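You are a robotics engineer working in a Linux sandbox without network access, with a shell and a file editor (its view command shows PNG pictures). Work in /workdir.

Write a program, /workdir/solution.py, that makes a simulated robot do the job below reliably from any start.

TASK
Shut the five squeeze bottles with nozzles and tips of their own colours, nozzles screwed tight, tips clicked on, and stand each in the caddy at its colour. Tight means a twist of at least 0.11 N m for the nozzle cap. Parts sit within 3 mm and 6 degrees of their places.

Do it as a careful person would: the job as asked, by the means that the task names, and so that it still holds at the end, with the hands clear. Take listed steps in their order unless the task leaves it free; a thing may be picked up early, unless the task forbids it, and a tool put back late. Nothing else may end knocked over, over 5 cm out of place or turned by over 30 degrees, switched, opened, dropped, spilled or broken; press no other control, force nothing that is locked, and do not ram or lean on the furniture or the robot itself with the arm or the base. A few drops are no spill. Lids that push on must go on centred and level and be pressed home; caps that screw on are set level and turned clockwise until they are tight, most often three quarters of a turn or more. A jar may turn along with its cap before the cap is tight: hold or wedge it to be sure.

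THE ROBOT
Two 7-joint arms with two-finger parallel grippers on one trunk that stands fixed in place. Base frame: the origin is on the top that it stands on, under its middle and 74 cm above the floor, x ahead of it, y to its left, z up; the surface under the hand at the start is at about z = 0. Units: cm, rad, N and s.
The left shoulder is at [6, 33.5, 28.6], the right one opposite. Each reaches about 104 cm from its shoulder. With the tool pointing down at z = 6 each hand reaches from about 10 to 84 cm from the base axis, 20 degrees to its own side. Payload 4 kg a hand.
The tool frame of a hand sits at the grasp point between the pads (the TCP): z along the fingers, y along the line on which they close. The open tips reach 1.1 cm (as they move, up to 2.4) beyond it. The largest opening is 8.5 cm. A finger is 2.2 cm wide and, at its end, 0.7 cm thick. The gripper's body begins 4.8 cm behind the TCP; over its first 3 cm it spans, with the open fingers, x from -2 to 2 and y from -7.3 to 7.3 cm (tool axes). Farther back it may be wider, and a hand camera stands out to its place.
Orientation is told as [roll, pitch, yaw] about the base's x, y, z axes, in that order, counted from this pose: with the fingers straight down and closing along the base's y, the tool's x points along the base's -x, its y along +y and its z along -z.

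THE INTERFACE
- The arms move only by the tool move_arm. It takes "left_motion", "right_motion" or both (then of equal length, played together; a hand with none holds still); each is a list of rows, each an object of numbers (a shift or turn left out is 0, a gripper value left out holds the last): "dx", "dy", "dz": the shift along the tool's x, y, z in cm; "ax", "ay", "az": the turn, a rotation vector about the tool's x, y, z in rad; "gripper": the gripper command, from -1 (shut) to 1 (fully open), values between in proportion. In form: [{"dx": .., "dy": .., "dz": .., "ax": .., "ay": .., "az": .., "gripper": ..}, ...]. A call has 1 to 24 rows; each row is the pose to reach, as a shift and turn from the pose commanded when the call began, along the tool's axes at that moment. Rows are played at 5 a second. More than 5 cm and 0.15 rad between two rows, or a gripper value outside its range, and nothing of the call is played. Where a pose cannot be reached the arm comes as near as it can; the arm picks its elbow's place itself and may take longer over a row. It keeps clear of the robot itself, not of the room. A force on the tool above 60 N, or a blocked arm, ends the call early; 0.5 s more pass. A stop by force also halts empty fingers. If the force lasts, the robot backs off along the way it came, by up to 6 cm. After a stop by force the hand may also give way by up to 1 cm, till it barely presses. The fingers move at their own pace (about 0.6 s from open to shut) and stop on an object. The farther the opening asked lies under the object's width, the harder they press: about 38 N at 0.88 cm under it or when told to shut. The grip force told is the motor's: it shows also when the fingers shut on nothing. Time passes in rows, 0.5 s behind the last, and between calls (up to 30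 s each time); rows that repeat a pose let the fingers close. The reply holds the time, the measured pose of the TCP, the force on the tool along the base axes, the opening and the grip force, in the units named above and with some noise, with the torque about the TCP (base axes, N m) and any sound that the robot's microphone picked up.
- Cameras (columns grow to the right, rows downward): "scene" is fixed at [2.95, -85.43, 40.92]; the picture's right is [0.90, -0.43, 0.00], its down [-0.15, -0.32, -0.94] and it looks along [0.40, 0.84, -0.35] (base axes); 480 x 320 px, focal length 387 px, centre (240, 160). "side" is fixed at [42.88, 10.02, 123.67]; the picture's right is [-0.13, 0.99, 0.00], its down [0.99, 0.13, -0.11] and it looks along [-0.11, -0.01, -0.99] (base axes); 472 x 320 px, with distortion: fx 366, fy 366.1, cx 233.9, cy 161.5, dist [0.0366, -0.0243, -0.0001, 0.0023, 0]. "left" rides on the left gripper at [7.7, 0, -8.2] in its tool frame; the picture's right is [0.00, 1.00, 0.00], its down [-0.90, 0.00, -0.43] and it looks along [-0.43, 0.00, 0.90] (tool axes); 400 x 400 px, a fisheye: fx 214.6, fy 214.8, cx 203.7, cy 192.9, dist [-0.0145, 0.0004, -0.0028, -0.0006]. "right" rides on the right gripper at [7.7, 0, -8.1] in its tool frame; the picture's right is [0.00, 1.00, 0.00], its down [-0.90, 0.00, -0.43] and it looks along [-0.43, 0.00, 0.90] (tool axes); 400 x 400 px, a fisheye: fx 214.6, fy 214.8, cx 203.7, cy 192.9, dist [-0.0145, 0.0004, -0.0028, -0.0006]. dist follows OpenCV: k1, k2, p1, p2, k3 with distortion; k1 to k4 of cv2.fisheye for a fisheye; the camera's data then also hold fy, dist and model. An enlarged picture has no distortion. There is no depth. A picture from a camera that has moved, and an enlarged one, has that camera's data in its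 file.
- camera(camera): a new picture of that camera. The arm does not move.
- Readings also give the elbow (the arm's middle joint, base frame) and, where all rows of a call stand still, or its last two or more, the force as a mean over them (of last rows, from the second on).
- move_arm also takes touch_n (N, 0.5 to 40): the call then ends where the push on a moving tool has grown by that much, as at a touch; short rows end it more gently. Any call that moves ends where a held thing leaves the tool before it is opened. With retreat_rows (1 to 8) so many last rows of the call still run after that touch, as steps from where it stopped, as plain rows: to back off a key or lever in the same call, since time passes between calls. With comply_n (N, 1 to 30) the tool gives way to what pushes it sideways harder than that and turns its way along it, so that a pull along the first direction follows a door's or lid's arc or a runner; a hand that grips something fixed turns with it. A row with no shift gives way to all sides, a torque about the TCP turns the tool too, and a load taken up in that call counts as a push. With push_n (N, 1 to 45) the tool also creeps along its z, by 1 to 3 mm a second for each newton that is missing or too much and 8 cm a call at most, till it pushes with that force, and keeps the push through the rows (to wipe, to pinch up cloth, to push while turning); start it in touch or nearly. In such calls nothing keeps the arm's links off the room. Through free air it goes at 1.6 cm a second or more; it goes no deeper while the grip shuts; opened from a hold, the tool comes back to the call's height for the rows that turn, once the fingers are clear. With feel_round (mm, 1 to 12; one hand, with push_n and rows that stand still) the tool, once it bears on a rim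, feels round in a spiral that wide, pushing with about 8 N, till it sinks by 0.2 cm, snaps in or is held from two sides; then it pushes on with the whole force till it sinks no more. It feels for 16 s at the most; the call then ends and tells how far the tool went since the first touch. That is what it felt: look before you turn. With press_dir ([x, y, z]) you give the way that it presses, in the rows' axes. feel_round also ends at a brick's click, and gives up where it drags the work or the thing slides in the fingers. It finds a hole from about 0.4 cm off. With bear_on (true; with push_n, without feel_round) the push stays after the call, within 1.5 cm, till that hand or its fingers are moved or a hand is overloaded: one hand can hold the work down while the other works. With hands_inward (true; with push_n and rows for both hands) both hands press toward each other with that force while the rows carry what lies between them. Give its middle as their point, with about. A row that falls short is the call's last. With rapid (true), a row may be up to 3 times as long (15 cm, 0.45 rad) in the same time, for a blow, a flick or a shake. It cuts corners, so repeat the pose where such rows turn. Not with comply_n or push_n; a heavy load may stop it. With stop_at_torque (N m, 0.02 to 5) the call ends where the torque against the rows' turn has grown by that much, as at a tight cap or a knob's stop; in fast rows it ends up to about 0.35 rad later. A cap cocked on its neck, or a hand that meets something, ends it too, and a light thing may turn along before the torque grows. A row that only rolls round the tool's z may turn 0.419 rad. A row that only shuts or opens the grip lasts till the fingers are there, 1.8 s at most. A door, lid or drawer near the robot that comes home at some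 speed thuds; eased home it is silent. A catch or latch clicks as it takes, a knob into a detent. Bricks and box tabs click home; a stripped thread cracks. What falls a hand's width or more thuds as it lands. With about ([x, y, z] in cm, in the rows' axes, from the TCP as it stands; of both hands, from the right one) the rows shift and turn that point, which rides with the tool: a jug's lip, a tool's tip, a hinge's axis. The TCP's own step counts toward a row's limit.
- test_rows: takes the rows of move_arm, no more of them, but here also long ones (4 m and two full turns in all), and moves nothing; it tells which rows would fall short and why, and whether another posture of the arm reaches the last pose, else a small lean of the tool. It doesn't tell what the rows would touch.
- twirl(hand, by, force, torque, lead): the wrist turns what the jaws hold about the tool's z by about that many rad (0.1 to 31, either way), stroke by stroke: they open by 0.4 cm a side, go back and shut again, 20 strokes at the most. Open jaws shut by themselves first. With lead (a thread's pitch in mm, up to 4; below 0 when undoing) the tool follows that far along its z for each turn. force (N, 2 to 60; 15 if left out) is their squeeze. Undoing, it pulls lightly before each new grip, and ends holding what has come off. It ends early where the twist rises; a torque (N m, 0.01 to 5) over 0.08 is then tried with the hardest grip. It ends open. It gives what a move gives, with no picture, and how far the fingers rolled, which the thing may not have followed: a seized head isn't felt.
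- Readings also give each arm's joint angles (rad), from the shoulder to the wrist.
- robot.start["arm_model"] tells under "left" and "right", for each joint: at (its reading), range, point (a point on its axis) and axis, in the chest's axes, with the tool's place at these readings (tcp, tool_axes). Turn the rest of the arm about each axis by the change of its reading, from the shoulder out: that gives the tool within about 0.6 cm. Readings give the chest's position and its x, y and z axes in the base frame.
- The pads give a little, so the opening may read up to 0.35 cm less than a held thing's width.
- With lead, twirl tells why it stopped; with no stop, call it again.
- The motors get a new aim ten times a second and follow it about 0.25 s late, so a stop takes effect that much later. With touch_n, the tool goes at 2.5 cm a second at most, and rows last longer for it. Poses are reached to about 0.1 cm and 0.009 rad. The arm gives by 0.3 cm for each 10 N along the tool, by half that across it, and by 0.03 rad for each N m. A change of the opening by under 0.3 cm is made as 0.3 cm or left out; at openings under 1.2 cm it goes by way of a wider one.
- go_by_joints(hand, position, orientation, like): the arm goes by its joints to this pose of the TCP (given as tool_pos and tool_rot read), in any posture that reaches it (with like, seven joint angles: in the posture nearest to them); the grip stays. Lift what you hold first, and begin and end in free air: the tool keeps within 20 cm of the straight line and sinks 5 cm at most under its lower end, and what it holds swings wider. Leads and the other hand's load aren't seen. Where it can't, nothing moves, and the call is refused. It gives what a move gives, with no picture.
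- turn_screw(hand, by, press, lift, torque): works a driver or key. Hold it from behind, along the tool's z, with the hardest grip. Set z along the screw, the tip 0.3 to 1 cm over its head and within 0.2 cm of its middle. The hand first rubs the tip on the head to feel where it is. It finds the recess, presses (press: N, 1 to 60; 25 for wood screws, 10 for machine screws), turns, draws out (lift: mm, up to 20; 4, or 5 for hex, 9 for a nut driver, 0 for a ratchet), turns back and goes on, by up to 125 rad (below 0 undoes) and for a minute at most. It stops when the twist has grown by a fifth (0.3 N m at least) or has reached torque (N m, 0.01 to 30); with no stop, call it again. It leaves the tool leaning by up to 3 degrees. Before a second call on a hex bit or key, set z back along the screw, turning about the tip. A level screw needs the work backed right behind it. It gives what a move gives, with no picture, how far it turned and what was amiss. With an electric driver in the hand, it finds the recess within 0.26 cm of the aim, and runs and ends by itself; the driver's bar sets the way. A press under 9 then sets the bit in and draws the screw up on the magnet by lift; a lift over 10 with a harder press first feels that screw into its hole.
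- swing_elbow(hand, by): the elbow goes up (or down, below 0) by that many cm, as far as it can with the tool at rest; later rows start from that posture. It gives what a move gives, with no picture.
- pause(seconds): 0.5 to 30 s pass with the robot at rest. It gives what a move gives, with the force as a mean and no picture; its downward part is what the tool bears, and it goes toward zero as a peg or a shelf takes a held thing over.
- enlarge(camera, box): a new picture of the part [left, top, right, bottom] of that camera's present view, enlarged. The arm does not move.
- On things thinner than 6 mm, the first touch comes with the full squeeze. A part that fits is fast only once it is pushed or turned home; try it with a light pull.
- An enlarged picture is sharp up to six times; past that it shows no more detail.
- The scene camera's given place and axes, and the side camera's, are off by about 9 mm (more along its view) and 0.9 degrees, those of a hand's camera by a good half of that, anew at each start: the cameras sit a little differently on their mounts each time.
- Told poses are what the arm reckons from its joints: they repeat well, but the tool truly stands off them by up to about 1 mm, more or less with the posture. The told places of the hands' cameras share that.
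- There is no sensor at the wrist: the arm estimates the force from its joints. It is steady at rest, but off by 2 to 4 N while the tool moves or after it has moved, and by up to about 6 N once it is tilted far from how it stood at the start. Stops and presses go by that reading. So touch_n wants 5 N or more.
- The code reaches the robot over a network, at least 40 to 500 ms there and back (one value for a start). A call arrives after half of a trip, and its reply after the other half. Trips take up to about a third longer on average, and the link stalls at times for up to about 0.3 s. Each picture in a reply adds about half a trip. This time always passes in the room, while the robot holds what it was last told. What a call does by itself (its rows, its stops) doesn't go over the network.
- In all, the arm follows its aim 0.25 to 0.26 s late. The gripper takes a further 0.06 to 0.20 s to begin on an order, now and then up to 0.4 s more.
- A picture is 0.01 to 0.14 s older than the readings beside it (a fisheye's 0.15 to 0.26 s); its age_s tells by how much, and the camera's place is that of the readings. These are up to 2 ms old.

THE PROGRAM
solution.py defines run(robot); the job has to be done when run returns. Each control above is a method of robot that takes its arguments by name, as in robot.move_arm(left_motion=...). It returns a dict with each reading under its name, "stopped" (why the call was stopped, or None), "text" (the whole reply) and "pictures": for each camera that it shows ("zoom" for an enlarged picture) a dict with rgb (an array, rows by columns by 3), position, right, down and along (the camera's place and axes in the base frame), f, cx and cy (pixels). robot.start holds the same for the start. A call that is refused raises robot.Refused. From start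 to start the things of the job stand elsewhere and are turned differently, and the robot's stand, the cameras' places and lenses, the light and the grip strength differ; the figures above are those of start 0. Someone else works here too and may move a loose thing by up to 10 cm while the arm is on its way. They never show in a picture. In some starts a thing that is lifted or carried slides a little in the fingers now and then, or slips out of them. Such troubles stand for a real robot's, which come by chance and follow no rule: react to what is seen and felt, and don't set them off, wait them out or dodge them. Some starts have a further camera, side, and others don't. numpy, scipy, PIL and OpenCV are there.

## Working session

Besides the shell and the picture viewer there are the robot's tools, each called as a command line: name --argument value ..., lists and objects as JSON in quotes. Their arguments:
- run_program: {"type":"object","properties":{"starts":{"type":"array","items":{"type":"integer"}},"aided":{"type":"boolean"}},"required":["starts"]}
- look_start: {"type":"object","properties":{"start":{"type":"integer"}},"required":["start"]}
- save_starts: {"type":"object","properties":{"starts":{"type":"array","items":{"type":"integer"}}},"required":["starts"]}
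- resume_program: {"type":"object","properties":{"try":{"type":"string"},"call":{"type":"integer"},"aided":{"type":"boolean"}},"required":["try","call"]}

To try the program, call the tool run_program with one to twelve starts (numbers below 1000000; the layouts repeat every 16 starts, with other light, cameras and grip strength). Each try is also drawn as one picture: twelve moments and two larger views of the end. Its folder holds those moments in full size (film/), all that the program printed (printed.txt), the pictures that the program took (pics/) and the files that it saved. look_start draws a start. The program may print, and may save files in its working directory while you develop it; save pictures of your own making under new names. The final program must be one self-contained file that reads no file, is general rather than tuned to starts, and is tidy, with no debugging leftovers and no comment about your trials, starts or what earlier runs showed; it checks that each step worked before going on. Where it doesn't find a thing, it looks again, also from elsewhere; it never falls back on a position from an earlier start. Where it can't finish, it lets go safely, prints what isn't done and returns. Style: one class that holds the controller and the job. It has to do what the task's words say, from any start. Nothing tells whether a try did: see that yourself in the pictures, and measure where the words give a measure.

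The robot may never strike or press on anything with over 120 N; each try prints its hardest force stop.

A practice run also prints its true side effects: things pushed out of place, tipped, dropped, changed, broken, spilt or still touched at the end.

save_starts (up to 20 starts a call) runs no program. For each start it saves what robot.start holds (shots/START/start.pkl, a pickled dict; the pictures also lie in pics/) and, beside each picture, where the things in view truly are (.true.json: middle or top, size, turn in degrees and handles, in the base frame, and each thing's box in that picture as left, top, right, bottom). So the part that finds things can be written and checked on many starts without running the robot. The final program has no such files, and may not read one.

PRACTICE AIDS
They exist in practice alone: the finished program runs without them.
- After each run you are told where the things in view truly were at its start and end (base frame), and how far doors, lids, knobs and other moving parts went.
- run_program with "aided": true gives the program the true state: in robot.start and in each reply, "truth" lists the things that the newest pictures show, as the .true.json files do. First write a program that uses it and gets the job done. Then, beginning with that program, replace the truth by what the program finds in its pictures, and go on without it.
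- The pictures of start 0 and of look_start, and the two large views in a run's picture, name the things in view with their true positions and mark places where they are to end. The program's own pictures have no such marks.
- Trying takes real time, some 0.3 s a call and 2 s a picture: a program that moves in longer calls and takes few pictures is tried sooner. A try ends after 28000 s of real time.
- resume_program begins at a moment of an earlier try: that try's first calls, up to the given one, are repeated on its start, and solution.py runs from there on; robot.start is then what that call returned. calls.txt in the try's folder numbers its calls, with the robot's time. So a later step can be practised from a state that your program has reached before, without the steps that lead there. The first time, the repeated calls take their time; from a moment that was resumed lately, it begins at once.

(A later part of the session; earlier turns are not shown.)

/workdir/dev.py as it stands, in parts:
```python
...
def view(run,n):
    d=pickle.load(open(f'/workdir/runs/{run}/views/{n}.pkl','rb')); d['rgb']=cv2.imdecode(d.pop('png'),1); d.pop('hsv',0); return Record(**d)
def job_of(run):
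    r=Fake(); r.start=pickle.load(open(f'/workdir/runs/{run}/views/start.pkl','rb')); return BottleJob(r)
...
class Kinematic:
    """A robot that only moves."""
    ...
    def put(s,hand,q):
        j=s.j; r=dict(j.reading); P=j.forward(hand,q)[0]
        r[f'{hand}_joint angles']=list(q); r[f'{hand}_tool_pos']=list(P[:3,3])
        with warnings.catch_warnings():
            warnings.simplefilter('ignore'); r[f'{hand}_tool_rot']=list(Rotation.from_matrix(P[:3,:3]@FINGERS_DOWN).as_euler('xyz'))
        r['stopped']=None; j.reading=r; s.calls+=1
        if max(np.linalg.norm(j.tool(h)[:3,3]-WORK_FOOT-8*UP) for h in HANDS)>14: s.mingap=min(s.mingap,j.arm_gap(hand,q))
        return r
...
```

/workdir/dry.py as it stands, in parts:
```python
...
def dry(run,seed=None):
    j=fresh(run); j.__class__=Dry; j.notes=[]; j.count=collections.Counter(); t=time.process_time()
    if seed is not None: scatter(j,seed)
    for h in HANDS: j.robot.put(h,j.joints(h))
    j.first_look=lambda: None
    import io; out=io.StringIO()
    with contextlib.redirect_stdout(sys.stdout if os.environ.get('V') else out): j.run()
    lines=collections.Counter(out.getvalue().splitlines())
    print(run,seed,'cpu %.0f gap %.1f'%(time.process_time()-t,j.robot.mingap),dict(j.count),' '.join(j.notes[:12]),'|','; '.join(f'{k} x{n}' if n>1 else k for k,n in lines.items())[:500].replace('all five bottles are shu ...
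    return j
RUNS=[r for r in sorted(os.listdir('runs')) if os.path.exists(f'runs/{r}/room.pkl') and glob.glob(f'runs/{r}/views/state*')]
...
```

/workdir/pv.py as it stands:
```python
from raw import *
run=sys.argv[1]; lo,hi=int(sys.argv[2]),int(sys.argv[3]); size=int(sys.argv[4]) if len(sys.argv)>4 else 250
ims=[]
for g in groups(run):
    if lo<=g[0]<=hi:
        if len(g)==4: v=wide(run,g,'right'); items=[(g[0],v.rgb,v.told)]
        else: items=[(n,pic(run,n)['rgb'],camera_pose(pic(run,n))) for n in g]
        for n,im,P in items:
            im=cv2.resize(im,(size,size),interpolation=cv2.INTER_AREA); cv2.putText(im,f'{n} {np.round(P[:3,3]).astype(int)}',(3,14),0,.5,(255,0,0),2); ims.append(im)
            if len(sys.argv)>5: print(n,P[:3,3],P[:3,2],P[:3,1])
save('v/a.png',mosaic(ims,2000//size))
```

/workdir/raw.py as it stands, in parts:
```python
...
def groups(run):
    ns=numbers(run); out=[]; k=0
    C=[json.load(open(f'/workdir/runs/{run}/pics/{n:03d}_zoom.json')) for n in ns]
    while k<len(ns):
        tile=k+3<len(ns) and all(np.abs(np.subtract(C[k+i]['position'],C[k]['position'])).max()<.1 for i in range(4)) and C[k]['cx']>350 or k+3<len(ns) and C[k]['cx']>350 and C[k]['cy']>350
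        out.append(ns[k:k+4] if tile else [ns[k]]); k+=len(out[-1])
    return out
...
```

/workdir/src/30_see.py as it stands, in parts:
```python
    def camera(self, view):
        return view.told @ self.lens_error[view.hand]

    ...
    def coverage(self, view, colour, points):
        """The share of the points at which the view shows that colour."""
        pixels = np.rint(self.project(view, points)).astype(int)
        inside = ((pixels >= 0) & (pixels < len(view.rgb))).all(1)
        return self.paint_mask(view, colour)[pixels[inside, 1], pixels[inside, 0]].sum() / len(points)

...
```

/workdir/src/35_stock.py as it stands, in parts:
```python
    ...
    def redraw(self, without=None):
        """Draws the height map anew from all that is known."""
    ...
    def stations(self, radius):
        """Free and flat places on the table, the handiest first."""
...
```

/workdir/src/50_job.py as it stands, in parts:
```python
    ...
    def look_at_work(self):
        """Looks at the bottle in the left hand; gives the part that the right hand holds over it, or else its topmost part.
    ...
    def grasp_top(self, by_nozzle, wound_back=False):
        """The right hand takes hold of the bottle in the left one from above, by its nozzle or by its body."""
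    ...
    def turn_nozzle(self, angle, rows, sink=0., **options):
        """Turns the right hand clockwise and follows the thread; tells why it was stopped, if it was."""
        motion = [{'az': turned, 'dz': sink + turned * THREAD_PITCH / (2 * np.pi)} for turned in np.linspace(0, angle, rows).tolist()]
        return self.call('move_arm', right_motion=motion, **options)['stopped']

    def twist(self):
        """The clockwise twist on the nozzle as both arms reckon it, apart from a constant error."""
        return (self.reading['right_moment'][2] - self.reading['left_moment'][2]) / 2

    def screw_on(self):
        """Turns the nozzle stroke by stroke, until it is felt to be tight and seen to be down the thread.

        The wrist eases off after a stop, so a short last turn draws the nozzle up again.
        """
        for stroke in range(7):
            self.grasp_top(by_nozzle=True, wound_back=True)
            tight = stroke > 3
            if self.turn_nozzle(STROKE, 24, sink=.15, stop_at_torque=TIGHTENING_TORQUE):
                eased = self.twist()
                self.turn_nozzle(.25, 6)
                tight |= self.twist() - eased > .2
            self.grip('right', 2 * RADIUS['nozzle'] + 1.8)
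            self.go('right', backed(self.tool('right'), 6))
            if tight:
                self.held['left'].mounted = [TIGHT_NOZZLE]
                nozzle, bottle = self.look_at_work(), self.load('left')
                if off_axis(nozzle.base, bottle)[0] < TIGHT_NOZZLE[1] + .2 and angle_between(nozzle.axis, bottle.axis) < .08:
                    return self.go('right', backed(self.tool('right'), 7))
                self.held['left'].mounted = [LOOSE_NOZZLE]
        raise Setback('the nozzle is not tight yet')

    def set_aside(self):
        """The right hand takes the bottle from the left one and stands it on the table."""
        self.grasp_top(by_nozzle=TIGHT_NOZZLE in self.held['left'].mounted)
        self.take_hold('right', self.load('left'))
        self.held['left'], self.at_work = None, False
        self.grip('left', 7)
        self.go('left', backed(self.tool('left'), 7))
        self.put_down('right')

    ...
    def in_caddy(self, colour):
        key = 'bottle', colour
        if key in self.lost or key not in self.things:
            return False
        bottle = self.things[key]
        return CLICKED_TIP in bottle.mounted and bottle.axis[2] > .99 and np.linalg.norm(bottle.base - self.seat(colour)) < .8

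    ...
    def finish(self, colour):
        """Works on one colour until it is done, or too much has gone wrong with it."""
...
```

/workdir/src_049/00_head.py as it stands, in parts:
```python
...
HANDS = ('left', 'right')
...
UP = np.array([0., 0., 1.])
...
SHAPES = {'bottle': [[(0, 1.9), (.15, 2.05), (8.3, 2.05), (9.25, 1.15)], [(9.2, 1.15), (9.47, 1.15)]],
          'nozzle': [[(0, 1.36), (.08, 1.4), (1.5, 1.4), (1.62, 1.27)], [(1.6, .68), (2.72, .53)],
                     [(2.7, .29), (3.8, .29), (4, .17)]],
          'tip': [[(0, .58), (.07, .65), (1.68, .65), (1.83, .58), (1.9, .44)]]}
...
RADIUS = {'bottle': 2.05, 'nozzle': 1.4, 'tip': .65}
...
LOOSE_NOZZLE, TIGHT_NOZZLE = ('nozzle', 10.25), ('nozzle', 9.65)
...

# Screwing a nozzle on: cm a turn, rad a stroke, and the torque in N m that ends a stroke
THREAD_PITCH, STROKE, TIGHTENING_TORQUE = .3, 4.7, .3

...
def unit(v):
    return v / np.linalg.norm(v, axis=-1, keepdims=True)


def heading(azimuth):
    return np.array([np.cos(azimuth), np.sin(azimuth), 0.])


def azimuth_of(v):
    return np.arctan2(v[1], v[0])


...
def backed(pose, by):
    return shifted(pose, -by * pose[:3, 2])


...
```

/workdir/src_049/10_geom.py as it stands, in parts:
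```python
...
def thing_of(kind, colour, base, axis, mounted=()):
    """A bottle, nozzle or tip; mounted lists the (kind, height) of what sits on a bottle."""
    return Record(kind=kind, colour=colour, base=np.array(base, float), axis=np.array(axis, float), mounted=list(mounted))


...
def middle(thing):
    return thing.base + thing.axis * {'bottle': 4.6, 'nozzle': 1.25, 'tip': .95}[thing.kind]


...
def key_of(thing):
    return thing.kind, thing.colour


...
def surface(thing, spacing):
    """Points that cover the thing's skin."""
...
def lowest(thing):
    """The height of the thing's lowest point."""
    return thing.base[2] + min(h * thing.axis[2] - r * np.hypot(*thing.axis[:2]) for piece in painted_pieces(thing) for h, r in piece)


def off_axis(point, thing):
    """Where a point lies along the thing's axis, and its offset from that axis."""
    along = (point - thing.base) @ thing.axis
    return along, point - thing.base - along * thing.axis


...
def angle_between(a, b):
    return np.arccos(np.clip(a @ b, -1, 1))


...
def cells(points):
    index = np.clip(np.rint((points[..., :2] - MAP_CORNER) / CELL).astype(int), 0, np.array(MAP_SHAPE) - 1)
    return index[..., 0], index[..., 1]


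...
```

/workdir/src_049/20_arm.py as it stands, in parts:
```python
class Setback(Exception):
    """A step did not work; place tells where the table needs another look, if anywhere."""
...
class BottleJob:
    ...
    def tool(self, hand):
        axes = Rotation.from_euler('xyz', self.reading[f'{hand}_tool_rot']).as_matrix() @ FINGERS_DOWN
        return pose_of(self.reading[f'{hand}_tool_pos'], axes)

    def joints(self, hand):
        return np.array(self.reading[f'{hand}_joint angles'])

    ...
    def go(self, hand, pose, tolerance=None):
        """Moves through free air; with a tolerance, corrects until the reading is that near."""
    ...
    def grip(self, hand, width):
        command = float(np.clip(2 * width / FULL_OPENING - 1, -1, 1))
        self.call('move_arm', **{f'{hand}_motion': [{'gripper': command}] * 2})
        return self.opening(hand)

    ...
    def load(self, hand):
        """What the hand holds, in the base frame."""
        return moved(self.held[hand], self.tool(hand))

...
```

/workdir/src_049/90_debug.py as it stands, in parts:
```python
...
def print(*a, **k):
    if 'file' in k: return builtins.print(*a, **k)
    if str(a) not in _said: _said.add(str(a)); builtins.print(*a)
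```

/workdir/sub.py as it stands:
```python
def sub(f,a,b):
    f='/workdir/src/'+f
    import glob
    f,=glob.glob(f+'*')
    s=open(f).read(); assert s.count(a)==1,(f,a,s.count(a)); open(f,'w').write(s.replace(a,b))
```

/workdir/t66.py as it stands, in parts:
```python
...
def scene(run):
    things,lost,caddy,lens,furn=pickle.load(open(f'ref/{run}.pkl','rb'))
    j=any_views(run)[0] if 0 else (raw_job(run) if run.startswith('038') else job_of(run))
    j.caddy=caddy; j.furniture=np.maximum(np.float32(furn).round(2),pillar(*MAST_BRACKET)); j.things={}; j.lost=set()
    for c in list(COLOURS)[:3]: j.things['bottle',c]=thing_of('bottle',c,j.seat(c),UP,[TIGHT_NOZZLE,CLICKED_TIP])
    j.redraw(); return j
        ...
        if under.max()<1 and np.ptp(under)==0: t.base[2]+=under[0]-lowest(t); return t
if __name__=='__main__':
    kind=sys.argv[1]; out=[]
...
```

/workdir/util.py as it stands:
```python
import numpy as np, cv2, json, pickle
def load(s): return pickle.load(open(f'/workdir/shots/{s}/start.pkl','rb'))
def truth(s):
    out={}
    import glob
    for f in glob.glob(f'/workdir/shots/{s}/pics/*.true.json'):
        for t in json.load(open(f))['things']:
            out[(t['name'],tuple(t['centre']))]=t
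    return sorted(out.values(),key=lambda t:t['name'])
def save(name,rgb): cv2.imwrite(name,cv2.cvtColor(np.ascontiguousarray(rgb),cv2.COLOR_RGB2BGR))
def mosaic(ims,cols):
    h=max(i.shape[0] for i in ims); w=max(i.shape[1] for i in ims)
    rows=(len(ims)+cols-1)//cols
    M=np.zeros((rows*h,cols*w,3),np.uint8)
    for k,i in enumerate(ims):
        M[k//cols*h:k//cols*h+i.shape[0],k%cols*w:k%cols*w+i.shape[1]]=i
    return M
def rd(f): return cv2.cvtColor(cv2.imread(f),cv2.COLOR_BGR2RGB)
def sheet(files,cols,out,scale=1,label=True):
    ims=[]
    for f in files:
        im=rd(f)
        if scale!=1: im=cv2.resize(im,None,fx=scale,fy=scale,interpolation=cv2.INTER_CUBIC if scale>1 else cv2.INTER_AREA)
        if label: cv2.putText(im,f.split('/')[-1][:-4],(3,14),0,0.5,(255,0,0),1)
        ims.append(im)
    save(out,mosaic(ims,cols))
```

```bash
cd /workdir && cat > t71.py <<'E'
from dev import *
D=pickle.load(open('t70_0.pkl','rb'))+pickle.load(open('t70_1.pkl','rb'))
true=np.array([d[3] for d in D]); est=np.array([d[4][0] for d in D])
jobs={}; bare=[]; dip=[]
for run,n,b,t,res in D:
    j=jobs.setdefault(run,None) or job_of(run); jobs[run]=j
    v=view(run,n-1); j.lens_error=v.lens
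    eye=j.camera(v)[:3,3]; front=unit(off_axis(eye,b)[1]); side=np.cross(b.axis,front)
    hs=np.linspace(8.9,10.4,31)
    pts=np.array([b.base+h*b.axis+1.2*(np.cos(a)*front+np.sin(a)*side) for h in hs for a in np.linspace(-.5,.5,7)])
    bare.append(1.5*(1-j.coverage(v,b.colour,pts)))
bare=np.array(bare)
for lo,hi in ((9.5,9.72),(9.72,9.85),(9.85,9.95),(9.95,10.05),(10.05,10.2)):
    m=(true>=lo)&(true<hi); q=[0,1,5,25,50,75,95,99,100]
    print(lo,hi,m.sum(),'est',np.nanpercentile(est[m],q),'bare',np.percentile(bare[m],q))
for d,b in zip(D,bare):
    if d[3]<9.72 and b>.08 or d[3]>9.9 and (b<.12 or d[4][0]<9.9): print(d[0],d[1],d[2].colour,round(d[3],2),np.round(d[4],2),round(b,2))
E
python t71.py
```

```text
9.5 9.72 187 est [9.43 9.45 9.48 9.51 9.54 9.55 9.58 9.59 9.6 ] bare [0.   0.   0.   0.   0.   0.   0.1  0.27 0.48]
9.72 9.85 150 est [9.55 9.56 9.61 9.64 9.66 9.67 9.7  9.71 9.72] bare [0.   0.   0.   0.   0.   0.   0.08 0.19 0.26]
9.85 9.95 33 est [9.6  9.61 9.64 9.66 9.66 9.68 9.7  9.74 9.76] bare [0.   0.   0.   0.   0.   0.   0.11 0.16 0.18]
9.95 10.05 111 est [9.7  9.73 9.78 9.83 9.85 9.86 9.88 9.89 9.91] bare [0.13 0.16 0.17 0.21 0.23 0.26 0.33 0.55 0.57]
10.05 10.2 71 est [9.79 9.79 9.81 9.84 9.85 9.87 9.89 9.92 9.97] bare [0.08 0.11 0.17 0.2  0.24 0.25 0.27 0.32 0.34]
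033_start0 56 orange 10.0 [9.83] 0.21
033_start0 122 purple 10.0 [9.86] 0.17
033_start0 169 pink 10.0 [9.83] 0.17
033_start0 215 yellow 10.0 [9.84] 0.17
033_start0 287 teal 10.0 [9.83] 0.19
033_start10 34 teal 10.0 [9.86] 0.13
033_start10 83 orange 10.1 [9.82] 0.21
033_start10 126 purple 10.0 [9.87] 0.21
033_start10 173 pink 10.1 [9.79] 0.19
033_start10 215 yellow 10.0 [9.84] 0.19
033_start13 34 teal 10.0 [9.89] 0.21
033_start13 81 orange 10.1 [9.81] 0.19
033_start13 83 orange 9.9 [9.66] 0.0
033_start13 124 purple 10.0 [9.87] 0.23
033_start13 167 pink 10.0 [9.85] 0.17
033_start13 232 yellow 10.0 [9.85] 0.21
033_start3 34 teal 10.0 [9.84] 0.21
033_start3 85 orange 10.0 [9.84] 0.31
033_start3 87 orange 9.9 [9.65] 0.0
033_start3 132 purple 10.0 [9.85] 0.28
033_start3 181 pink 10.1 [9.85] 0.21
033_start3 223 yellow 10.0 [9.86] 0.3
033_start5 34 teal 10.1 [9.87] 0.17
033_start5 36 teal 9.9 [9.69] 0.02
033_start5 85 orange 10.0 [9.85] 0.24
033_start5 132 purple 10.0 [9.86] 0.28
033_start5 177 pink 10.1 [9.86] 0.19
033_start5 226 yellow 10.1 [9.85] 0.24
033_start8 34 teal 10.1 [9.85] 0.24
033_start8 77 orange 10.0 [9.85] 0.22
033_start8 124 purple 10.0 [9.84] 0.24
033_start8 167 pink 10.0 [9.85] 0.21
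033_start8 220 yellow 10.1 [9.84] 0.24
037_start14 35 teal 10.0 [9.86] 0.24
037_start14 83 orange 10.0 [9.85] 0.57
037_start14 89 orange 9.7 [9.46] 0.2
037_start14 144 pink 10.1 [9.84] 0.27
037_start14 211 purple 10.0 [9.85] 0.34
037_start14 214 purple 9.9 [9.66] 0.08
037_start14 286 yellow 10.0 [9.85] 0.38
037_start14 292 yellow 9.7 [9.51] 0.1
037_start16 30 yellow 10.0 [9.78] 0.27
037_start16 36 yellow 9.7 [9.5] 0.1
037_start16 87 teal 10.0 [9.85] 0.24
037_start16 139 orange 10.0 [9.77] 0.37
037_start16 145 orange 9.6 [9.49] 0.21
037_start16 187 purple 10.1 [9.82] 0.26
037_start16 241 pink 10.0 [9.81] 0.23
037_start19 35 teal 10.0 [9.89] 0.18
037_start19 38 teal 9.9 [9.68] 0.0
037_start19 91 orange 10.0 [9.85] 0.22
037_start19 143 purple 10.0 [9.88] 0.19
037_start19 195 pink 10.1 [9.85] 0.18
037_start19 244 yellow 10.1 [9.86] 0.19
037_start25 35 teal 10.0 [9.84] 0.22
037_start25 83 orange 10.1 [9.88] 0.13
037_start25 143 purple 10.1 [9.87] 0.19
037_start25 199 pink 10.1 [9.85] 0.12
037_start25 202 pink 9.9 [9.66] 0.0
037_start25 259 yellow 10.0 [9.85] 0.19
037_start30 35 teal 10.1 [9.85] 0.19
037_start30 89 orange 10.0 [9.8] 0.32
037_start30 95 orange 9.7 [9.5] 0.25
037_start30 141 pink 10.0 [9.77] 0.24
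037_start30 208 purple 10.1 [9.88] 0.28
037_start30 264 yellow 10.0 [9.87] 0.2
037_start41 35 purple 10.0 [9.85] 0.24
037_start41 83 teal 10.1 [9.85] 0.21
037_start41 277 orange 10.1 [9.83] 0.08
037_start41 337 pink 10.1 [9.84] 0.19
037_start41 389 yellow 10.0 [9.86] 0.24
037_start41 392 yellow 10.0 [9.83] 0.19
048_start2000 30 yellow 10.1 [9.84] 0.25
048_start2000 79 teal 10.0 [9.84] 0.24
048_start2000 127 orange 10.1 [9.83] 0.27
048_start2000 183 purple 10.1 [9.87] 0.24
048_start2000 186 purple 9.9 [9.66] 0.0
048_start2000 237 pink 10.0 [9.84] 0.21
048_start2005 35 teal 10.1 [9.87] 0.24
048_start2005 95 orange 10.0 [9.81] 0.28
048_start2005 101 orange 9.9 [9.63] 0.0
048_start2005 154 purple 10.0 [9.87] 0.22
048_start2005 219 pink 10.1 [9.86] 0.19
048_start2005 270 yellow 10.1 [9.84] 0.24
048_start3006 35 teal 10.0 [9.86] 0.24
048_start3006 83 orange 10.0 [9.83] 0.23
048_start3006 135 pink 10.0 [9.81] 0.21
048_start3006 187 purple 10.1 [9.86] 0.25
048_start3006 243 yellow 10.1 [9.85] 0.22
048_start3006 246 yellow 10.0 [9.81] 0.17
048_start3040 30 yellow 10.0 [9.86] 0.29
048_start3040 79 teal 10.1 [9.86] 0.26
048_start3040 127 orange 10.1 [9.86] 0.31
048_start3040 175 purple 10.0 [9.88] 0.28
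048_start3040 227 pink 10.0 [9.82] 0.25
048_start3064 35 teal 10.1 [9.84] 0.21
048_start3064 83 orange 10.1 [9.84] 0.2
048_start3064 135 purple 10.0 [9.83] 0.21
048_start3064 183 pink 10.0 [9.83] 0.19
048_start3064 234 yellow 10.1 [9.85] 0.17
048_start3081 35 purple 10.0 [9.88] 0.21
048_start3081 83 teal 10.0 [9.88] 0.22
048_start3081 157 orange 10.1 [9.81] 0.21
048_start3081 213 pink 10.0 [9.81] 0.19
048_start3081 265 yellow 10.0 [9.85] 0.21
033_start1 34 teal 10.0 [9.85] 0.21
033_start1 83 purple 10.0 [9.83] 0.25
033_start1 130 orange 10.0 [9.86] 0.32
033_start1 177 pink 10.0 [9.87] 0.23
033_start1 207 yellow 10.0 [9.84] 0.26
033_start11 34 orange 10.0 [9.88] 0.37
033_start11 38 orange 9.6 [9.52] 0.11
033_start11 81 pink 10.0 [9.88] 0.19
033_start11 123 teal 10.1 [9.87] 0.26
033_start11 169 purple 10.1 [9.85] 0.25
033_start11 207 yellow 10.0 [9.87] 0.24
033_start2 34 teal 10.1 [9.87] 0.25
033_start2 77 orange 10.0 [9.87] 0.28
033_start2 128 purple 10.1 [9.88] 0.27
033_start2 175 pink 10.1 [9.89] 0.23
033_start2 177 pink 9.9 [9.68] 0.0
033_start2 228 yellow 10.1 [9.89] 0.28
033_start4 34 orange 10.0 [9.85] 0.24
033_start4 80 pink 10.0 [9.85] 0.22
033_start4 138 yellow 10.0 [9.85] 0.22
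033_start4 184 teal 10.0 [9.88] 0.18
033_start4 236 purple 10.1 [9.87] 0.24
033_start7 34 teal 10.0 [9.83] 0.22
033_start7 81 orange 10.0 [9.82] 0.22
033_start7 124 purple 10.1 [9.85] 0.26
033_start7 167 pink 10.1 [9.84] 0.19
033_start7 209 yellow 10.0 [9.83] 0.21
033_start9 42 teal 10.1 [9.87] 0.21
033_start9 44 teal 9.9 [9.66] 0.0
033_start9 85 orange 10.0 [9.79] 0.28
033_start9 120 purple 10.1 [9.87] 0.25
033_start9 171 pink 10.0 [9.82] 0.22
033_start9 173 pink 10.0 [9.78] 0.16
033_start9 220 yellow 10.0 [9.84] 0.24
037_start15 35 teal 10.0 [9.85] 0.26
037_start15 113 orange 10.1 [9.82] 0.24
037_start15 161 purple 10.0 [9.84] 0.26
037_start15 225 pink 10.1 [9.84] 0.25
037_start15 284 yellow 10.1 [9.85] 0.27
037_start17 35 teal 10.0 [9.88] 0.2
037_start17 83 purple 10.1 [9.87] 0.21
037_start17 131 orange 10.1 [9.82] 0.24
037_start17 183 pink 10.0 [9.82] 0.19
037_start17 226 yellow 10.1 [9.85] 0.24
037_start22 39 teal 10.1 [9.88] 0.21
037_start22 90 orange 10.0 [9.82] 0.31
037_start22 96 orange 9.6 [9.5] 0.24
037_start22 146 purple 10.1 [9.87] 0.26
037_start22 149 purple 9.9 [9.69] 0.0
037_start22 198 pink 10.0 [9.83] 0.24
037_start22 254 yellow 10.0 [9.83] 0.32
037_start28 35 teal 10.1 [9.82] 0.25
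037_start28 91 orange 10.0 [9.82] 0.26
037_start28 139 purple 10.0 [9.85] 0.24
037_start28 191 pink 10.0 [9.78] 0.21
037_start28 234 yellow 10.1 [9.83] 0.24
037_start28 237 yellow 9.9 [9.64] 0.0
037_start31 35 teal 10.1 [9.87] 0.23
037_start31 95 orange 10.1 [9.79] 0.25
037_start31 148 purple 10.1 [9.85] 0.24
037_start31 196 pink 10.1 [9.88] 0.2
037_start31 260 yellow 10.0 [9.85] 0.25
037_start44 35 teal 10.1 [9.89] 0.27
037_start44 83 orange 10.0 [9.87] 0.26
037_start44 131 purple 10.0 [9.87] 0.28
037_start44 183 pink 10.0 [9.89] 0.23
048_start2004 35 orange 10.0 [9.84] 0.21
048_start2004 83 pink 10.1 [9.86] 0.19
048_start2004 131 yellow 10.0 [9.86] 0.24
048_start2004 178 teal 10.1 [9.86] 0.22
048_start2004 229 purple 10.0 [9.87] 0.26
048_start2011 35 orange 10.0 [9.72] 0.57
048_start2011 41 orange 9.7 [9.45] 0.41
048_start2011 52 orange 9.6 [9.43] 0.48
048_start2011 77 pink 10.0 [9.7] 0.2
048_start2011 133 teal 10.1 [9.87] 0.2
048_start2011 244 purple 10.1 [9.81] 0.24
048_start2011 287 yellow 10.0 [9.81] 0.3
048_start2011 338 orange 9.7 [9.43] 0.24
048_start3031 35 teal 10.0 [9.86] 0.22
048_start3031 88 orange 10.1 [9.84] 0.21
048_start3031 91 orange 9.9 [9.65] 0.0
048_start3031 136 purple 10.0 [9.83] 0.24
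048_start3031 187 pink 10.1 [9.85] 0.18
048_start3031 190 pink 10.0 [9.83] 0.16
048_start3031 239 yellow 10.1 [9.85] 0.21
048_start3056 30 yellow 10.1 [9.86] 0.26
048_start3056 79 teal 10.0 [9.82] 0.21
048_start3056 131 orange 10.0 [9.8] 0.26
048_start3056 204 pink 10.1 [9.8] 0.21
048_start3073 35 teal 10.0 [9.89] 0.24
048_start3073 166 orange 10.0 [9.81] 0.29
048_start3073 172 orange 9.7 [9.52] 0.12
048_start3073 218 pink 10.0 [9.82] 0.19
048_start3073 261 yellow 10.0 [9.82] 0.25
048_start3085 35 teal 10.0 [9.85] 0.18
048_start3085 90 orange 9.9 [9.7] 0.11
048_start3085 150 purple 10.0 [9.85] 0.22
048_start3085 198 pink 10.0 [9.81] 0.22
048_start3085 249 yellow 10.0 [9.83] 0.25
```

```bash
cd /workdir && python - <<'E'
from sub import sub
sub('00','''# Screwing a nozzle on: cm a turn, rad a stroke, and the torque in N m that ends a stroke
THREAD_PITCH, STROKE, TIGHTENING_TORQUE = .3, 4.7, .3''','''# Screwing a nozzle on: cm a turn, the least rad down the whole thread, rad a stroke, and the N m that end a stroke
THREAD_PITCH, THREAD_ANGLE, STROKE, TIGHTENING_TORQUE = .3, 11.8, 4.7, .3''')
s=open('src/50_job.py').read()
a=s.index('    def screw_on(self):'); b=s.index('    def set_aside(self):')
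s=s[:a]+'''    def turn_stroke(self):
        """Turns the nozzle by one stroke; tells how far the hand turned, and whether the nozzle stood firm against it.

        The wrist eases off after a stop, so a short last turn draws the nozzle up again.
        """
        self.grasp_top(by_nozzle=True, wound_back=True)
        start, firm = azimuth_of(self.tool('right')[:3, 0]), False
        if self.turn_nozzle(STROKE, 24, sink=.15, stop_at_torque=TIGHTENING_TORQUE):
            eased = self.twist()
            self.turn_nozzle(.25, 6)
            firm = self.twist() - eased > .2
        angle = (start - azimuth_of(self.tool('right')[:3, 0]) + .5) % (2 * np.pi) - .5
        self.grip('right', 2 * RADIUS['nozzle'] + 1.8)
        self.go('right', backed(self.tool('right'), 6))
        return angle, firm

    def screw_on(self):
        """Turns the nozzle until it is felt to be tight and seen to be down the thread.

        The arms reckon the twist only roughly, so a firm stop short of the thread's length counts only if it comes again.
        """
        turned, firm_stops = 0., 0
        for _ in range(8):
            angle, firm = self.turn_stroke()
            turned, firm_stops = turned + angle, firm_stops + 1 if firm else 0
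            if firm_stops > 1 or turned > THREAD_ANGLE + 2 * STROKE * (not firm):
                self.held['left'].mounted = [TIGHT_NOZZLE]
                nozzle, bottle = self.look_at_work(), self.load('left')
                if off_axis(nozzle.base, bottle)[0] < TIGHT_NOZZLE[1] + .05 and angle_between(nozzle.axis, bottle.axis) < .08:
                    return self.go('right', backed(self.tool('right'), 7))
                self.held['left'].mounted = [LOOSE_NOZZLE]
        raise Setback('the nozzle is not tight yet')

'''+s[b:]
open('src/50_job.py','w').write(s)
E
python - <<'E'
from raw import *
run='049_start4003'
for g in groups(run)[:60]:
    d=json.load(open(f'runs/{run}/pics/{g[0]:03d}_zoom.json')); print(g[0],len(g),np.round(d['position']).astype(int),end=' | ')
E
```

```text
5 4 [ 31 -12  43] | 15 4 [ 35 -34  42] | 23 4 [ 36 -56  43] | 31 4 [ 13 -63  44] | 40 4 [ 17 -44  44] | 48 4 [ 25 -10  44] | 56 4 [ 17 -20  44] | 68 4 [31 12 43] | 76 4 [35 34 42] | 84 4 [36 56 43] | 92 4 [13 63 44] | 101 4 [17 44 44] | 109 4 [25 10 44] | 117 4 [17 20 44] | 131 1 [29 -7 22] | 134 1 [28 -2 17] | 147 1 [28  6 24] | 150 1 [24  5 18] | 160 1 [17 15 20] | 163 1 [18 14 13] | 169 1 [19 13 13] | 176 1 [ 26 -15  18] | 190 1 [23 38 31] | 193 1 [22 40 25] | 199 1 [21 42 24] | 209 4 [36 28 39] | 217 4 [48 21 39] | 225 4 [43  1 39] | 244 1 [-13  10  25] | 247 1 [-10   8  19] | 254 1 [-9  6 17] | 270 1 [43 47 26] | 273 1 [40 47 19] | 279 1 [38 47 19] | 286 1 [45  0 20] | 299 1 [31 -5 30] | 302 1 [31 -5 23] | 308 1 [31 -5 22] | 316 1 [38  4 33] | 318 1 [24 -6 37] | 323 1 [36  1 32] | 325 1 [24 -6 37] | 331 1 [35 -2 32] | 333 1 [24 -6 45] | 341 1 [22 -7 24] | 344 1 [22 -7 17] | 350 1 [22 -7 16] | 359 1 [35 -2 32] | 361 1 [ 38 -17  26] | 367 1 [35 -2 32] | 369 1 [ 38 -17  25] | 380 1 [35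 -2 32] | 382 1 [ 24 -10  47] | 384 1 [35 -2 32] | 397 1 [35 -2 32] | 399 1 [ 24 -10  46] | 401 1 [35 -2 32] | 417 1 [35 -2 32] | 419 1 [ 23 -10  46] | 421 1 [35 -2 32] | 
```

View /workdir/runs/049_start4003/film.png

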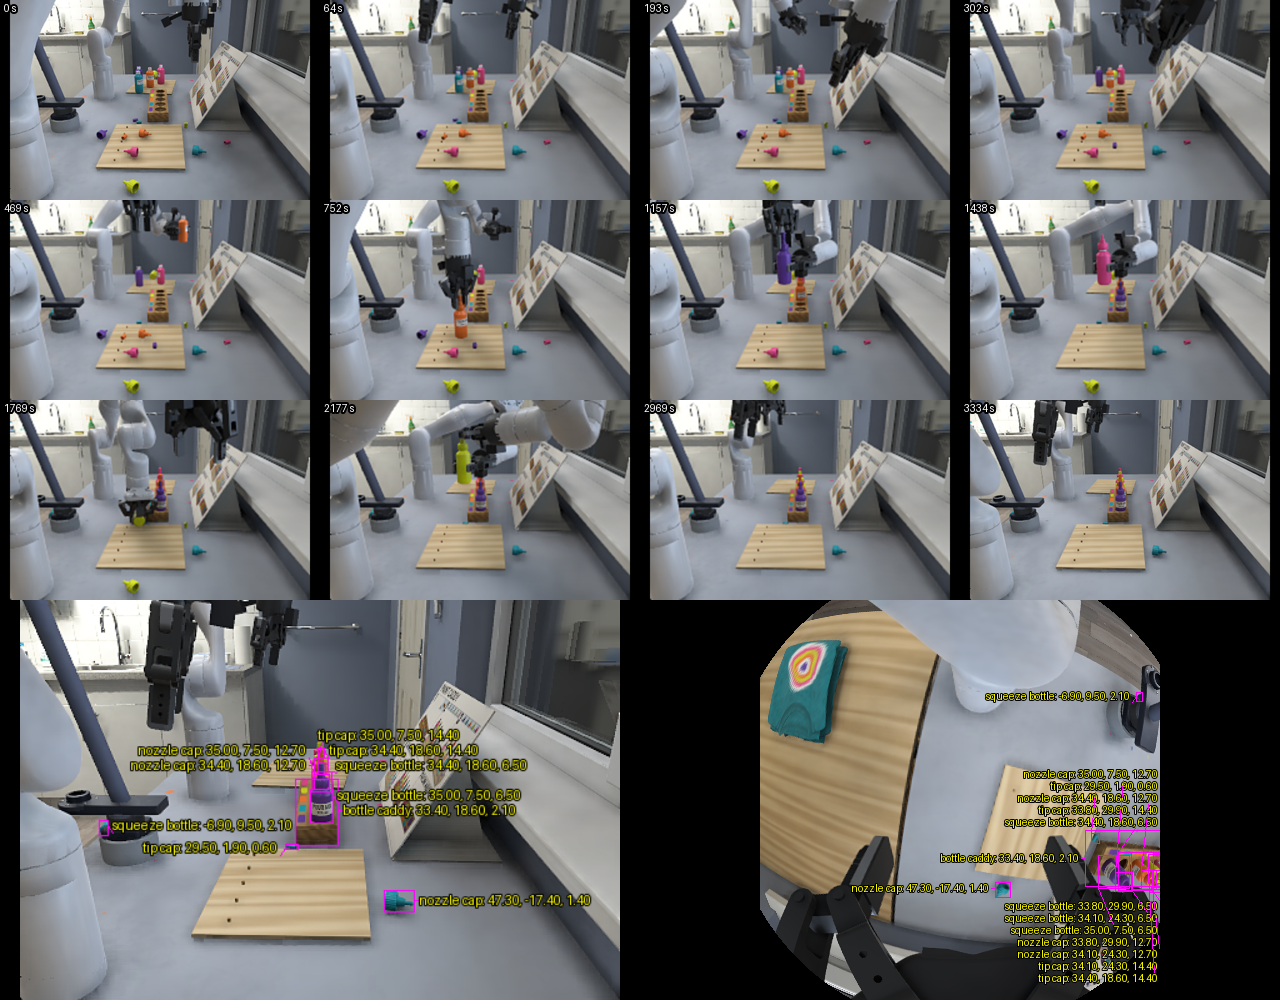

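```bash
cd /workdir && python pv.py 049_start4003 186 272 330 x; sed -n 165,235p runs/049_start4003/calls.txt | awk '{printf "%s:%s:%s ",$1,$2,substr($4,1,1)}'
```

```text
190 [22.78 37.79 31.47] [ 0.03 -0.05 -1.  ] [ 0.5  -0.86  0.06]
193 [21.58 40.17 25.06] [ 0.03 -0.05 -1.  ] [ 0.5  -0.86  0.06]
199 [20.56 41.94 24.36] [ 0.03 -0.06 -1.  ] [ 0.49 -0.87  0.07]
209 [35.9 28.1 39.4] [-0.   -0.34 -0.94] [ 0.01 -0.94  0.34]
217 [48.31 20.8  39.43] [-0.3  -0.16 -0.94] [-0.81 -0.47  0.34]
225 [43.04  1.26 39.45] [-0.17  0.3  -0.94] [-0.47  0.81  0.34]
244 [-13.11  10.36  24.68] [ 0.21  0.13 -0.97] [-0.44  0.9   0.02]
247 [-10.45   8.49  18.52] [ 0.22  0.13 -0.97] [-0.44  0.9   0.02]
254 [-9.24  5.94 17.15] [ 0.21  0.23 -0.95] [-0.21  0.96  0.18]
270 [42.67 46.88 25.73] [-0.74  0.01 -0.67] [-0.67  0.    0.74]
165:255.7:e 166:257.3:m 167:258.4:p 168:258.4:e 169:259.7:m 170:263.1:m 171:264.5:m 172:265.6:m 173:266.7:p 174:266.8:e 175:268.1:m 176:271.0:g 177:273.0:m 178:276.7:g 179:277.5:m 180:281.1:g 181:281.9:m 182:283.0:p 183:283.1:e 184:283.3:e 185:283.4:e 186:283.6:e 187:286.9:g 188:287.7:m 189:288.8:p 190:288.9:e 191:289.0:e 192:289.2:e 193:289.4:e 194:293.1:g 195:296.6:g 196:297.4:m 197:298.4:p 198:298.6:e 199:298.7:e 200:298.9:e 201:299.0:e 202:302.5:m 203:304.1:m 204:305.7:m 205:307.3:m 206:309.6:m 207:311.5:g 208:312.9:g 209:315.1:g 210:317.8:g 211:320.1:g 212:322.2:g 213:324.2:m 214:325.3:p 215:325.4:e 216:327.1:m 217:328.2:p 218:328.3:e 219:330.6:m 220:334.0:m 221:335.4:m 222:336.4:m 223:337.5:p 224:337.6:e 225:353.6:m 226:355.1:m 227:356.3:m 228:358.5:m 229:361.3:m 230:363.4:g 231:366.5:g 232:369.8:g 233:372.9:g 234:374.1:g 235:376.6:g 
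```

View /workdir/v/a.png

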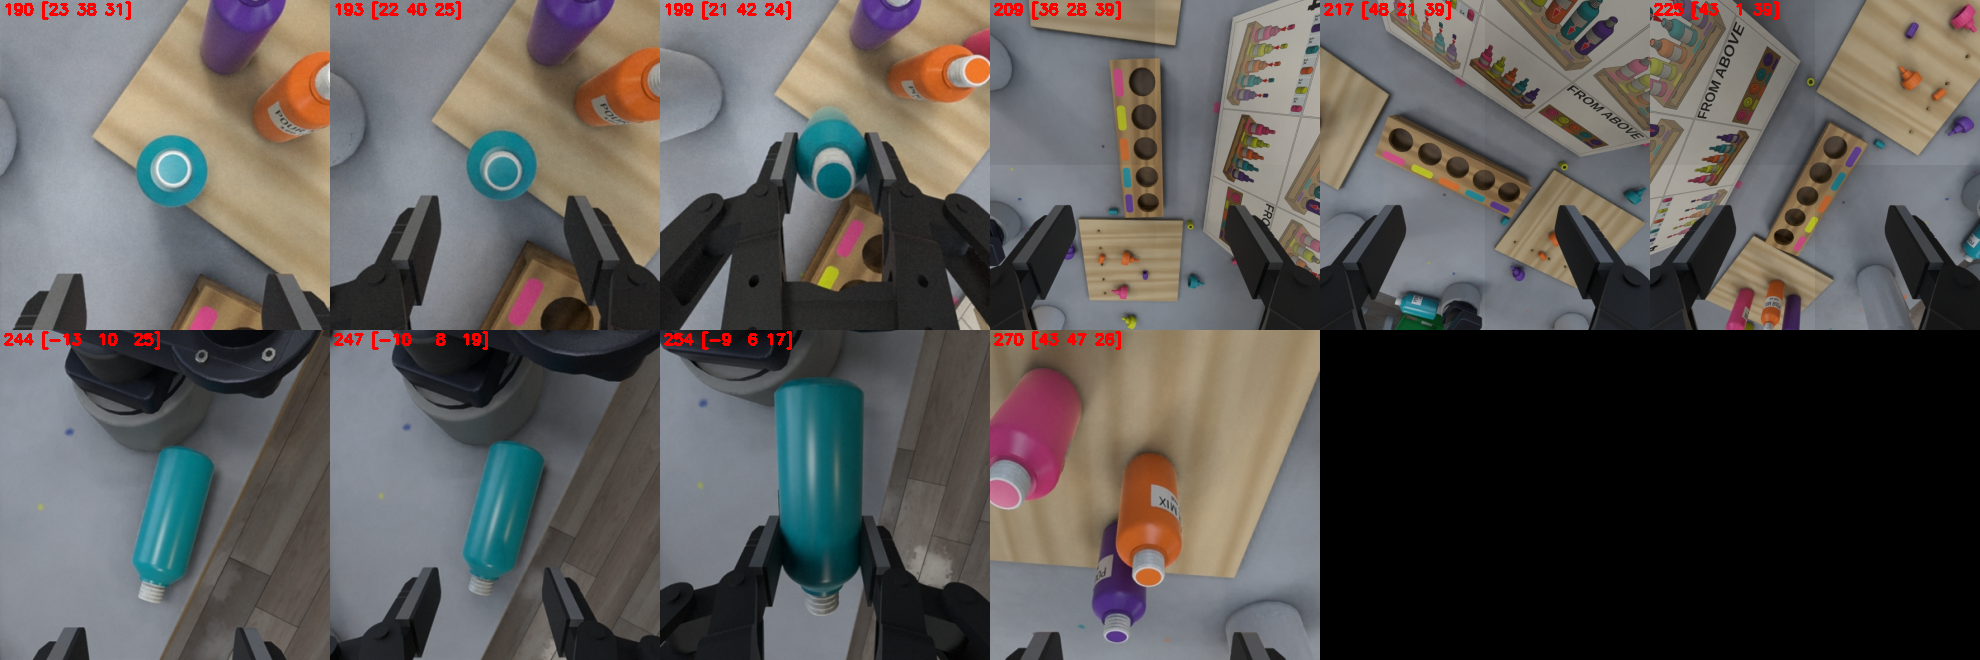

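```bash
cd /workdir && cat > t72.py <<'E'
"""Dry jobs with one thing dropped near the robot's stand: python t72.py KIND SEED N"""
from t66 import *
from dry import Dry
import collections,io
def setup(run,dropped):
    j=scene(run); j.__class__=Dry; j.notes=[]; j.count=collections.Counter(); j.robot=Kinematic(j)
    for h in HANDS: j.robot.put(h,j.joints(h))
    rng=np.random.default_rng(5); j.things[key_of(dropped)]=dropped; j.redraw()
    for kind in SHAPES:
        if kind!=dropped.kind:
            place=j.stations(7 if kind=='bottle' else 4)[1]; t=thing_of(kind,'purple',place,UP if kind=='bottle' else heading(1.))
            t.base[2]+=place[2]-lowest(t); j.things[kind,'purple']=t; j.redraw()
    return j
def play(run,t):
    j=setup(run,t); out=io.StringIO(); t0=time.process_time()
    with contextlib.redirect_stdout(sys.stdout if os.environ.get('V') else out):
        for _ in range(2): j.finish('purple')
    print(run,middle(t),t.axis,'OK' if j.in_caddy('purple') else 'FAIL','cpu %.0f'%(time.process_time()-t0),dict(collections.Counter(out.getvalue().splitlines())),j.notes[:4],flush=True)
if __name__=='__main__':
    R=[r for r in RUNS if r.startswith('033')]
    if sys.argv[1]=='case':
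        axis=heading(np.radians(101)); play('033_start3',thing_of('bottle','purple',np.array([-6.9,9.5,2.05])-5.5*axis,axis))
    else:
        kind=sys.argv[1]; rng=np.random.default_rng(int(sys.argv[2]))
        for k in range(int(sys.argv[3])):
            run=R[rng.integers(len(R))]; j=scene(run)
            while True:
                t=thing_of(kind,'purple',np.r_[rng.uniform((-9,-45),(20,45)),0],heading(rng.uniform(0,7))); P=surface(t,.4); under=j.heights[cells(P)]
                d=min(np.linalg.norm(P[:,:2]-c,axis=1).min()-4.5 for c in ((0,0),(6,33.5),(6,-33.5)))
                if (under.max()<.5 or under.max()==11 and np.sort(np.unique(under))[-2]<.5) and 0<d<float(sys.argv[4]) and middle(t)[0]>-8: break
            t.base[2]-=lowest(t); play(run,t)
E
export OMP_NUM_THREADS=1 OPENBLAS_NUM_THREADS=1; python t72.py case; V=1 timeout 60 python t72.py case 2>&1 | head -3 | cut -c1-500
```

```text
Still running in the background as job /tmp/bash_jobs.1000/a2c6aeede0c9 (pid 16245).
```

```bash
cd /workdir && cat /tmp/bash_jobs.1000/a2c6aeede0c9/stdout /tmp/bash_jobs.1000/a2c6aeede0c9/stderr; kill -- -$(cat /tmp/bash_jobs.1000/a2c6aeede0c9/pid); export OMP_NUM_THREADS=1 OPENBLAS_NUM_THREADS=1; V=1 timeout 100 python -u t72.py case 2>&1 | head -12 | cut -c1-500; ls runs | grep 033
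```

```text
rearrange ('bottle', 'purple') [-5.85  4.1   2.05] [-0.19  0.98  0.  ] at work False
[[(np.float64(-55.7), np.float64(15.6)), (np.float64(-50.7), np.float64(10.2)), (np.float64(-45.7), np.float64(10.9)), (np.float64(-40.7), np.float64(11.3)), (np.float64(-35.7), np.float64(11.4)), (np.float64(-30.7), np.float64(10.8)), (np.float64(-25.7), np.float64(10.9))], [(np.float64(4.8), np.float64(18.1)), (np.float64(9.8), np.float64(10.2)), (np.float64(14.8), np.float64(10.7)), (np.float64(19.8), np.float64(11.0)), (np.float64(24.8), np.float64(11.2)), (np.float64(29.8), np.float64(11.2)
[[(np.float64(-55.7), np.float64(15.6)), (np.float64(-50.7), np.float64(10.2)), (np.float64(-45.7), np.float64(10.9)), (np.float64(-40.7), np.float64(11.3)), (np.float64(-35.7), np.float64(11.4)), (np.float64(-30.7), np.float64(10.8)), (np.float64(-25.7), np.float64(10.9))], [(np.float64(4.8), np.float64(18.1)), (np.float64(9.8), np.float64(23.1)), (np.float64(14.8), np.float64(28.1)), (np.float64(19.8), np.float64(33.1)), (np.float64(24.8), np.float64(9.4)), (np.float64(29.8), np.float64(9.5)),
[[(np.float64(-55.7), np.float64(15.6)), (np.float64(-50.7), np.float64(10.2)), (np.float64(-45.7), np.float64(10.9)), (np.float64(-40.7), np.float64(11.3)), (np.float64(-35.7), np.float64(11.4)), (np.float64(-30.7), np.float64(10.8)), (np.float64(-25.7), np.float64(10.9))], [(np.float64(4.8), np.float64(18.1)), (np.float64(9.8), np.float64(10.1)), (np.float64(14.8), np.float64(10.7)), (np.float64(19.8), np.float64(11.1)), (np.float64(24.8), np.float64(11.3)), (np.float64(29.8), np.float64(11.4)
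[[(np.float64(-55.7), np.float64(15.6)), (np.float64(-50.7), np.float64(10.2)), (np.float64(-45.7), np.float64(10.9)), (np.float64(-40.7), np.float64(11.3)), (np.float64(-35.7), np.float64(11.4)), (np.float64(-30.7), np.float64(10.8)), (np.float64(-25.7), np.float64(10.9))], [(np.float64(4.8), np.float64(18.1)), (np.float64(9.8), np.float64(9.6)), (np.float64(14.8), np.float64(10.1)), (np.float64(19.8), np.float64(10.4)), (np.float64(24.8), np.float64(10.5)), (np.float64(29.8), np.float64(10.6))
purple: the left arm finds no way
[[(np.float64(-55.7), np.float64(15.6)), (np.float64(-50.7), np.float64(10.2)), (np.float64(-45.7), np.float64(10.9)), (np.float64(-40.7), np.float64(11.3)), (np.float64(-35.7), np.float64(11.4)), (np.float64(-30.7), np.float64(10.8)), (np.float64(-25.7), np.float64(10.9))], [(np.float64(4.8), np.float64(9.3)), (np.float64(9.8), np.float64(10.3)), (np.float64(14.8), np.float64(10.9)), (np.float64(19.8), np.float64(11.2)), (np.float64(24.8), np.float64(11.4)), (np.float64(29.8), np.float64(11.5))
[[(np.float64(-55.7), np.float64(15.6)), (np.float64(-50.7), np.float64(10.2)), (np.float64(-45.7), np.float64(10.9)), (np.float64(-40.7), np.float64(11.3)), (np.float64(-35.7), np.float64(11.4)), (np.float64(-30.7), np.float64(10.8)), (np.float64(-25.7), np.float64(10.9))], [(np.float64(4.8), np.float64(17.2)), (np.float64(9.8), np.float64(10.3)), (np.float64(14.8), np.float64(10.9)), (np.float64(19.8), np.float64(11.2)), (np.float64(24.8), np.float64(11.3)), (np.float64(29.8), np.float64(11.4)
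[[(np.float64(-55.7), np.float64(15.6)), (np.float64(-50.7), np.float64(10.2)), (np.float64(-45.7), np.float64(10.9)), (np.float64(-40.7), np.float64(11.3)), (np.float64(-35.7), np.float64(11.4)), (np.float64(-30.7), np.float64(10.8)), (np.float64(-25.7), np.float64(10.9))], [(np.float64(4.8), np.float64(17.2)), (np.float64(9.8), np.float64(9.5)), (np.float64(14.8), np.float64(10.2)), (np.float64(19.8), np.float64(10.5)), (np.float64(24.8), np.float64(10.7)), (np.float64(29.8), np.float64(10.9))
[[(np.float64(-55.7), np.float64(15.6)), (np.float64(-50.7), np.float64(10.2)), (np.float64(-45.7), np.float64(10.9)), (np.float64(-40.7), np.float64(11.3)), (np.float64(-35.7), np.float64(11.4)), (np.float64(-30.7), np.float64(10.8)), (np.float64(-25.7), np.float64(10.9))], [(np.float64(4.8), np.float64(17.2)), (np.float64(9.8), np.float64(22.2)), (np.float64(14.8), np.float64(27.2)), (np.float64(19.8), np.float64(9.3)), (np.float64(24.8), np.float64(9.6)), (np.float64(29.8), np.float64(9.9)), 
purple: the left arm finds no way
[[(np.float64(-55.7), np.float64(15.6)), (np.float64(-50.7), np.float64(10.2)), (np.float64(-45.7), np.float64(10.9)), (np.float64(-40.7), np.float64(11.3)), (np.float64(-35.7), np.float64(11.4)), (np.float64(-30.7), np.float64(10.8)), (np.float64(-25.7), np.float64(10.9))], [(np.float64(4.8), np.float64(18.1)), (np.float64(9.8), np.float64(10.0)), (np.float64(14.8), np.float64(10.4)), (np.float64(19.8), np.float64(10.6)), (np.float64(24.8), np.float64(10.7)), (np.float64(29.8), np.float64(10.7)
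033_start0
033_start1
033_start10
033_start11
033_start13
033_start2
033_start3
033_start4
033_start5
033_start7
033_start8
033_start9
```

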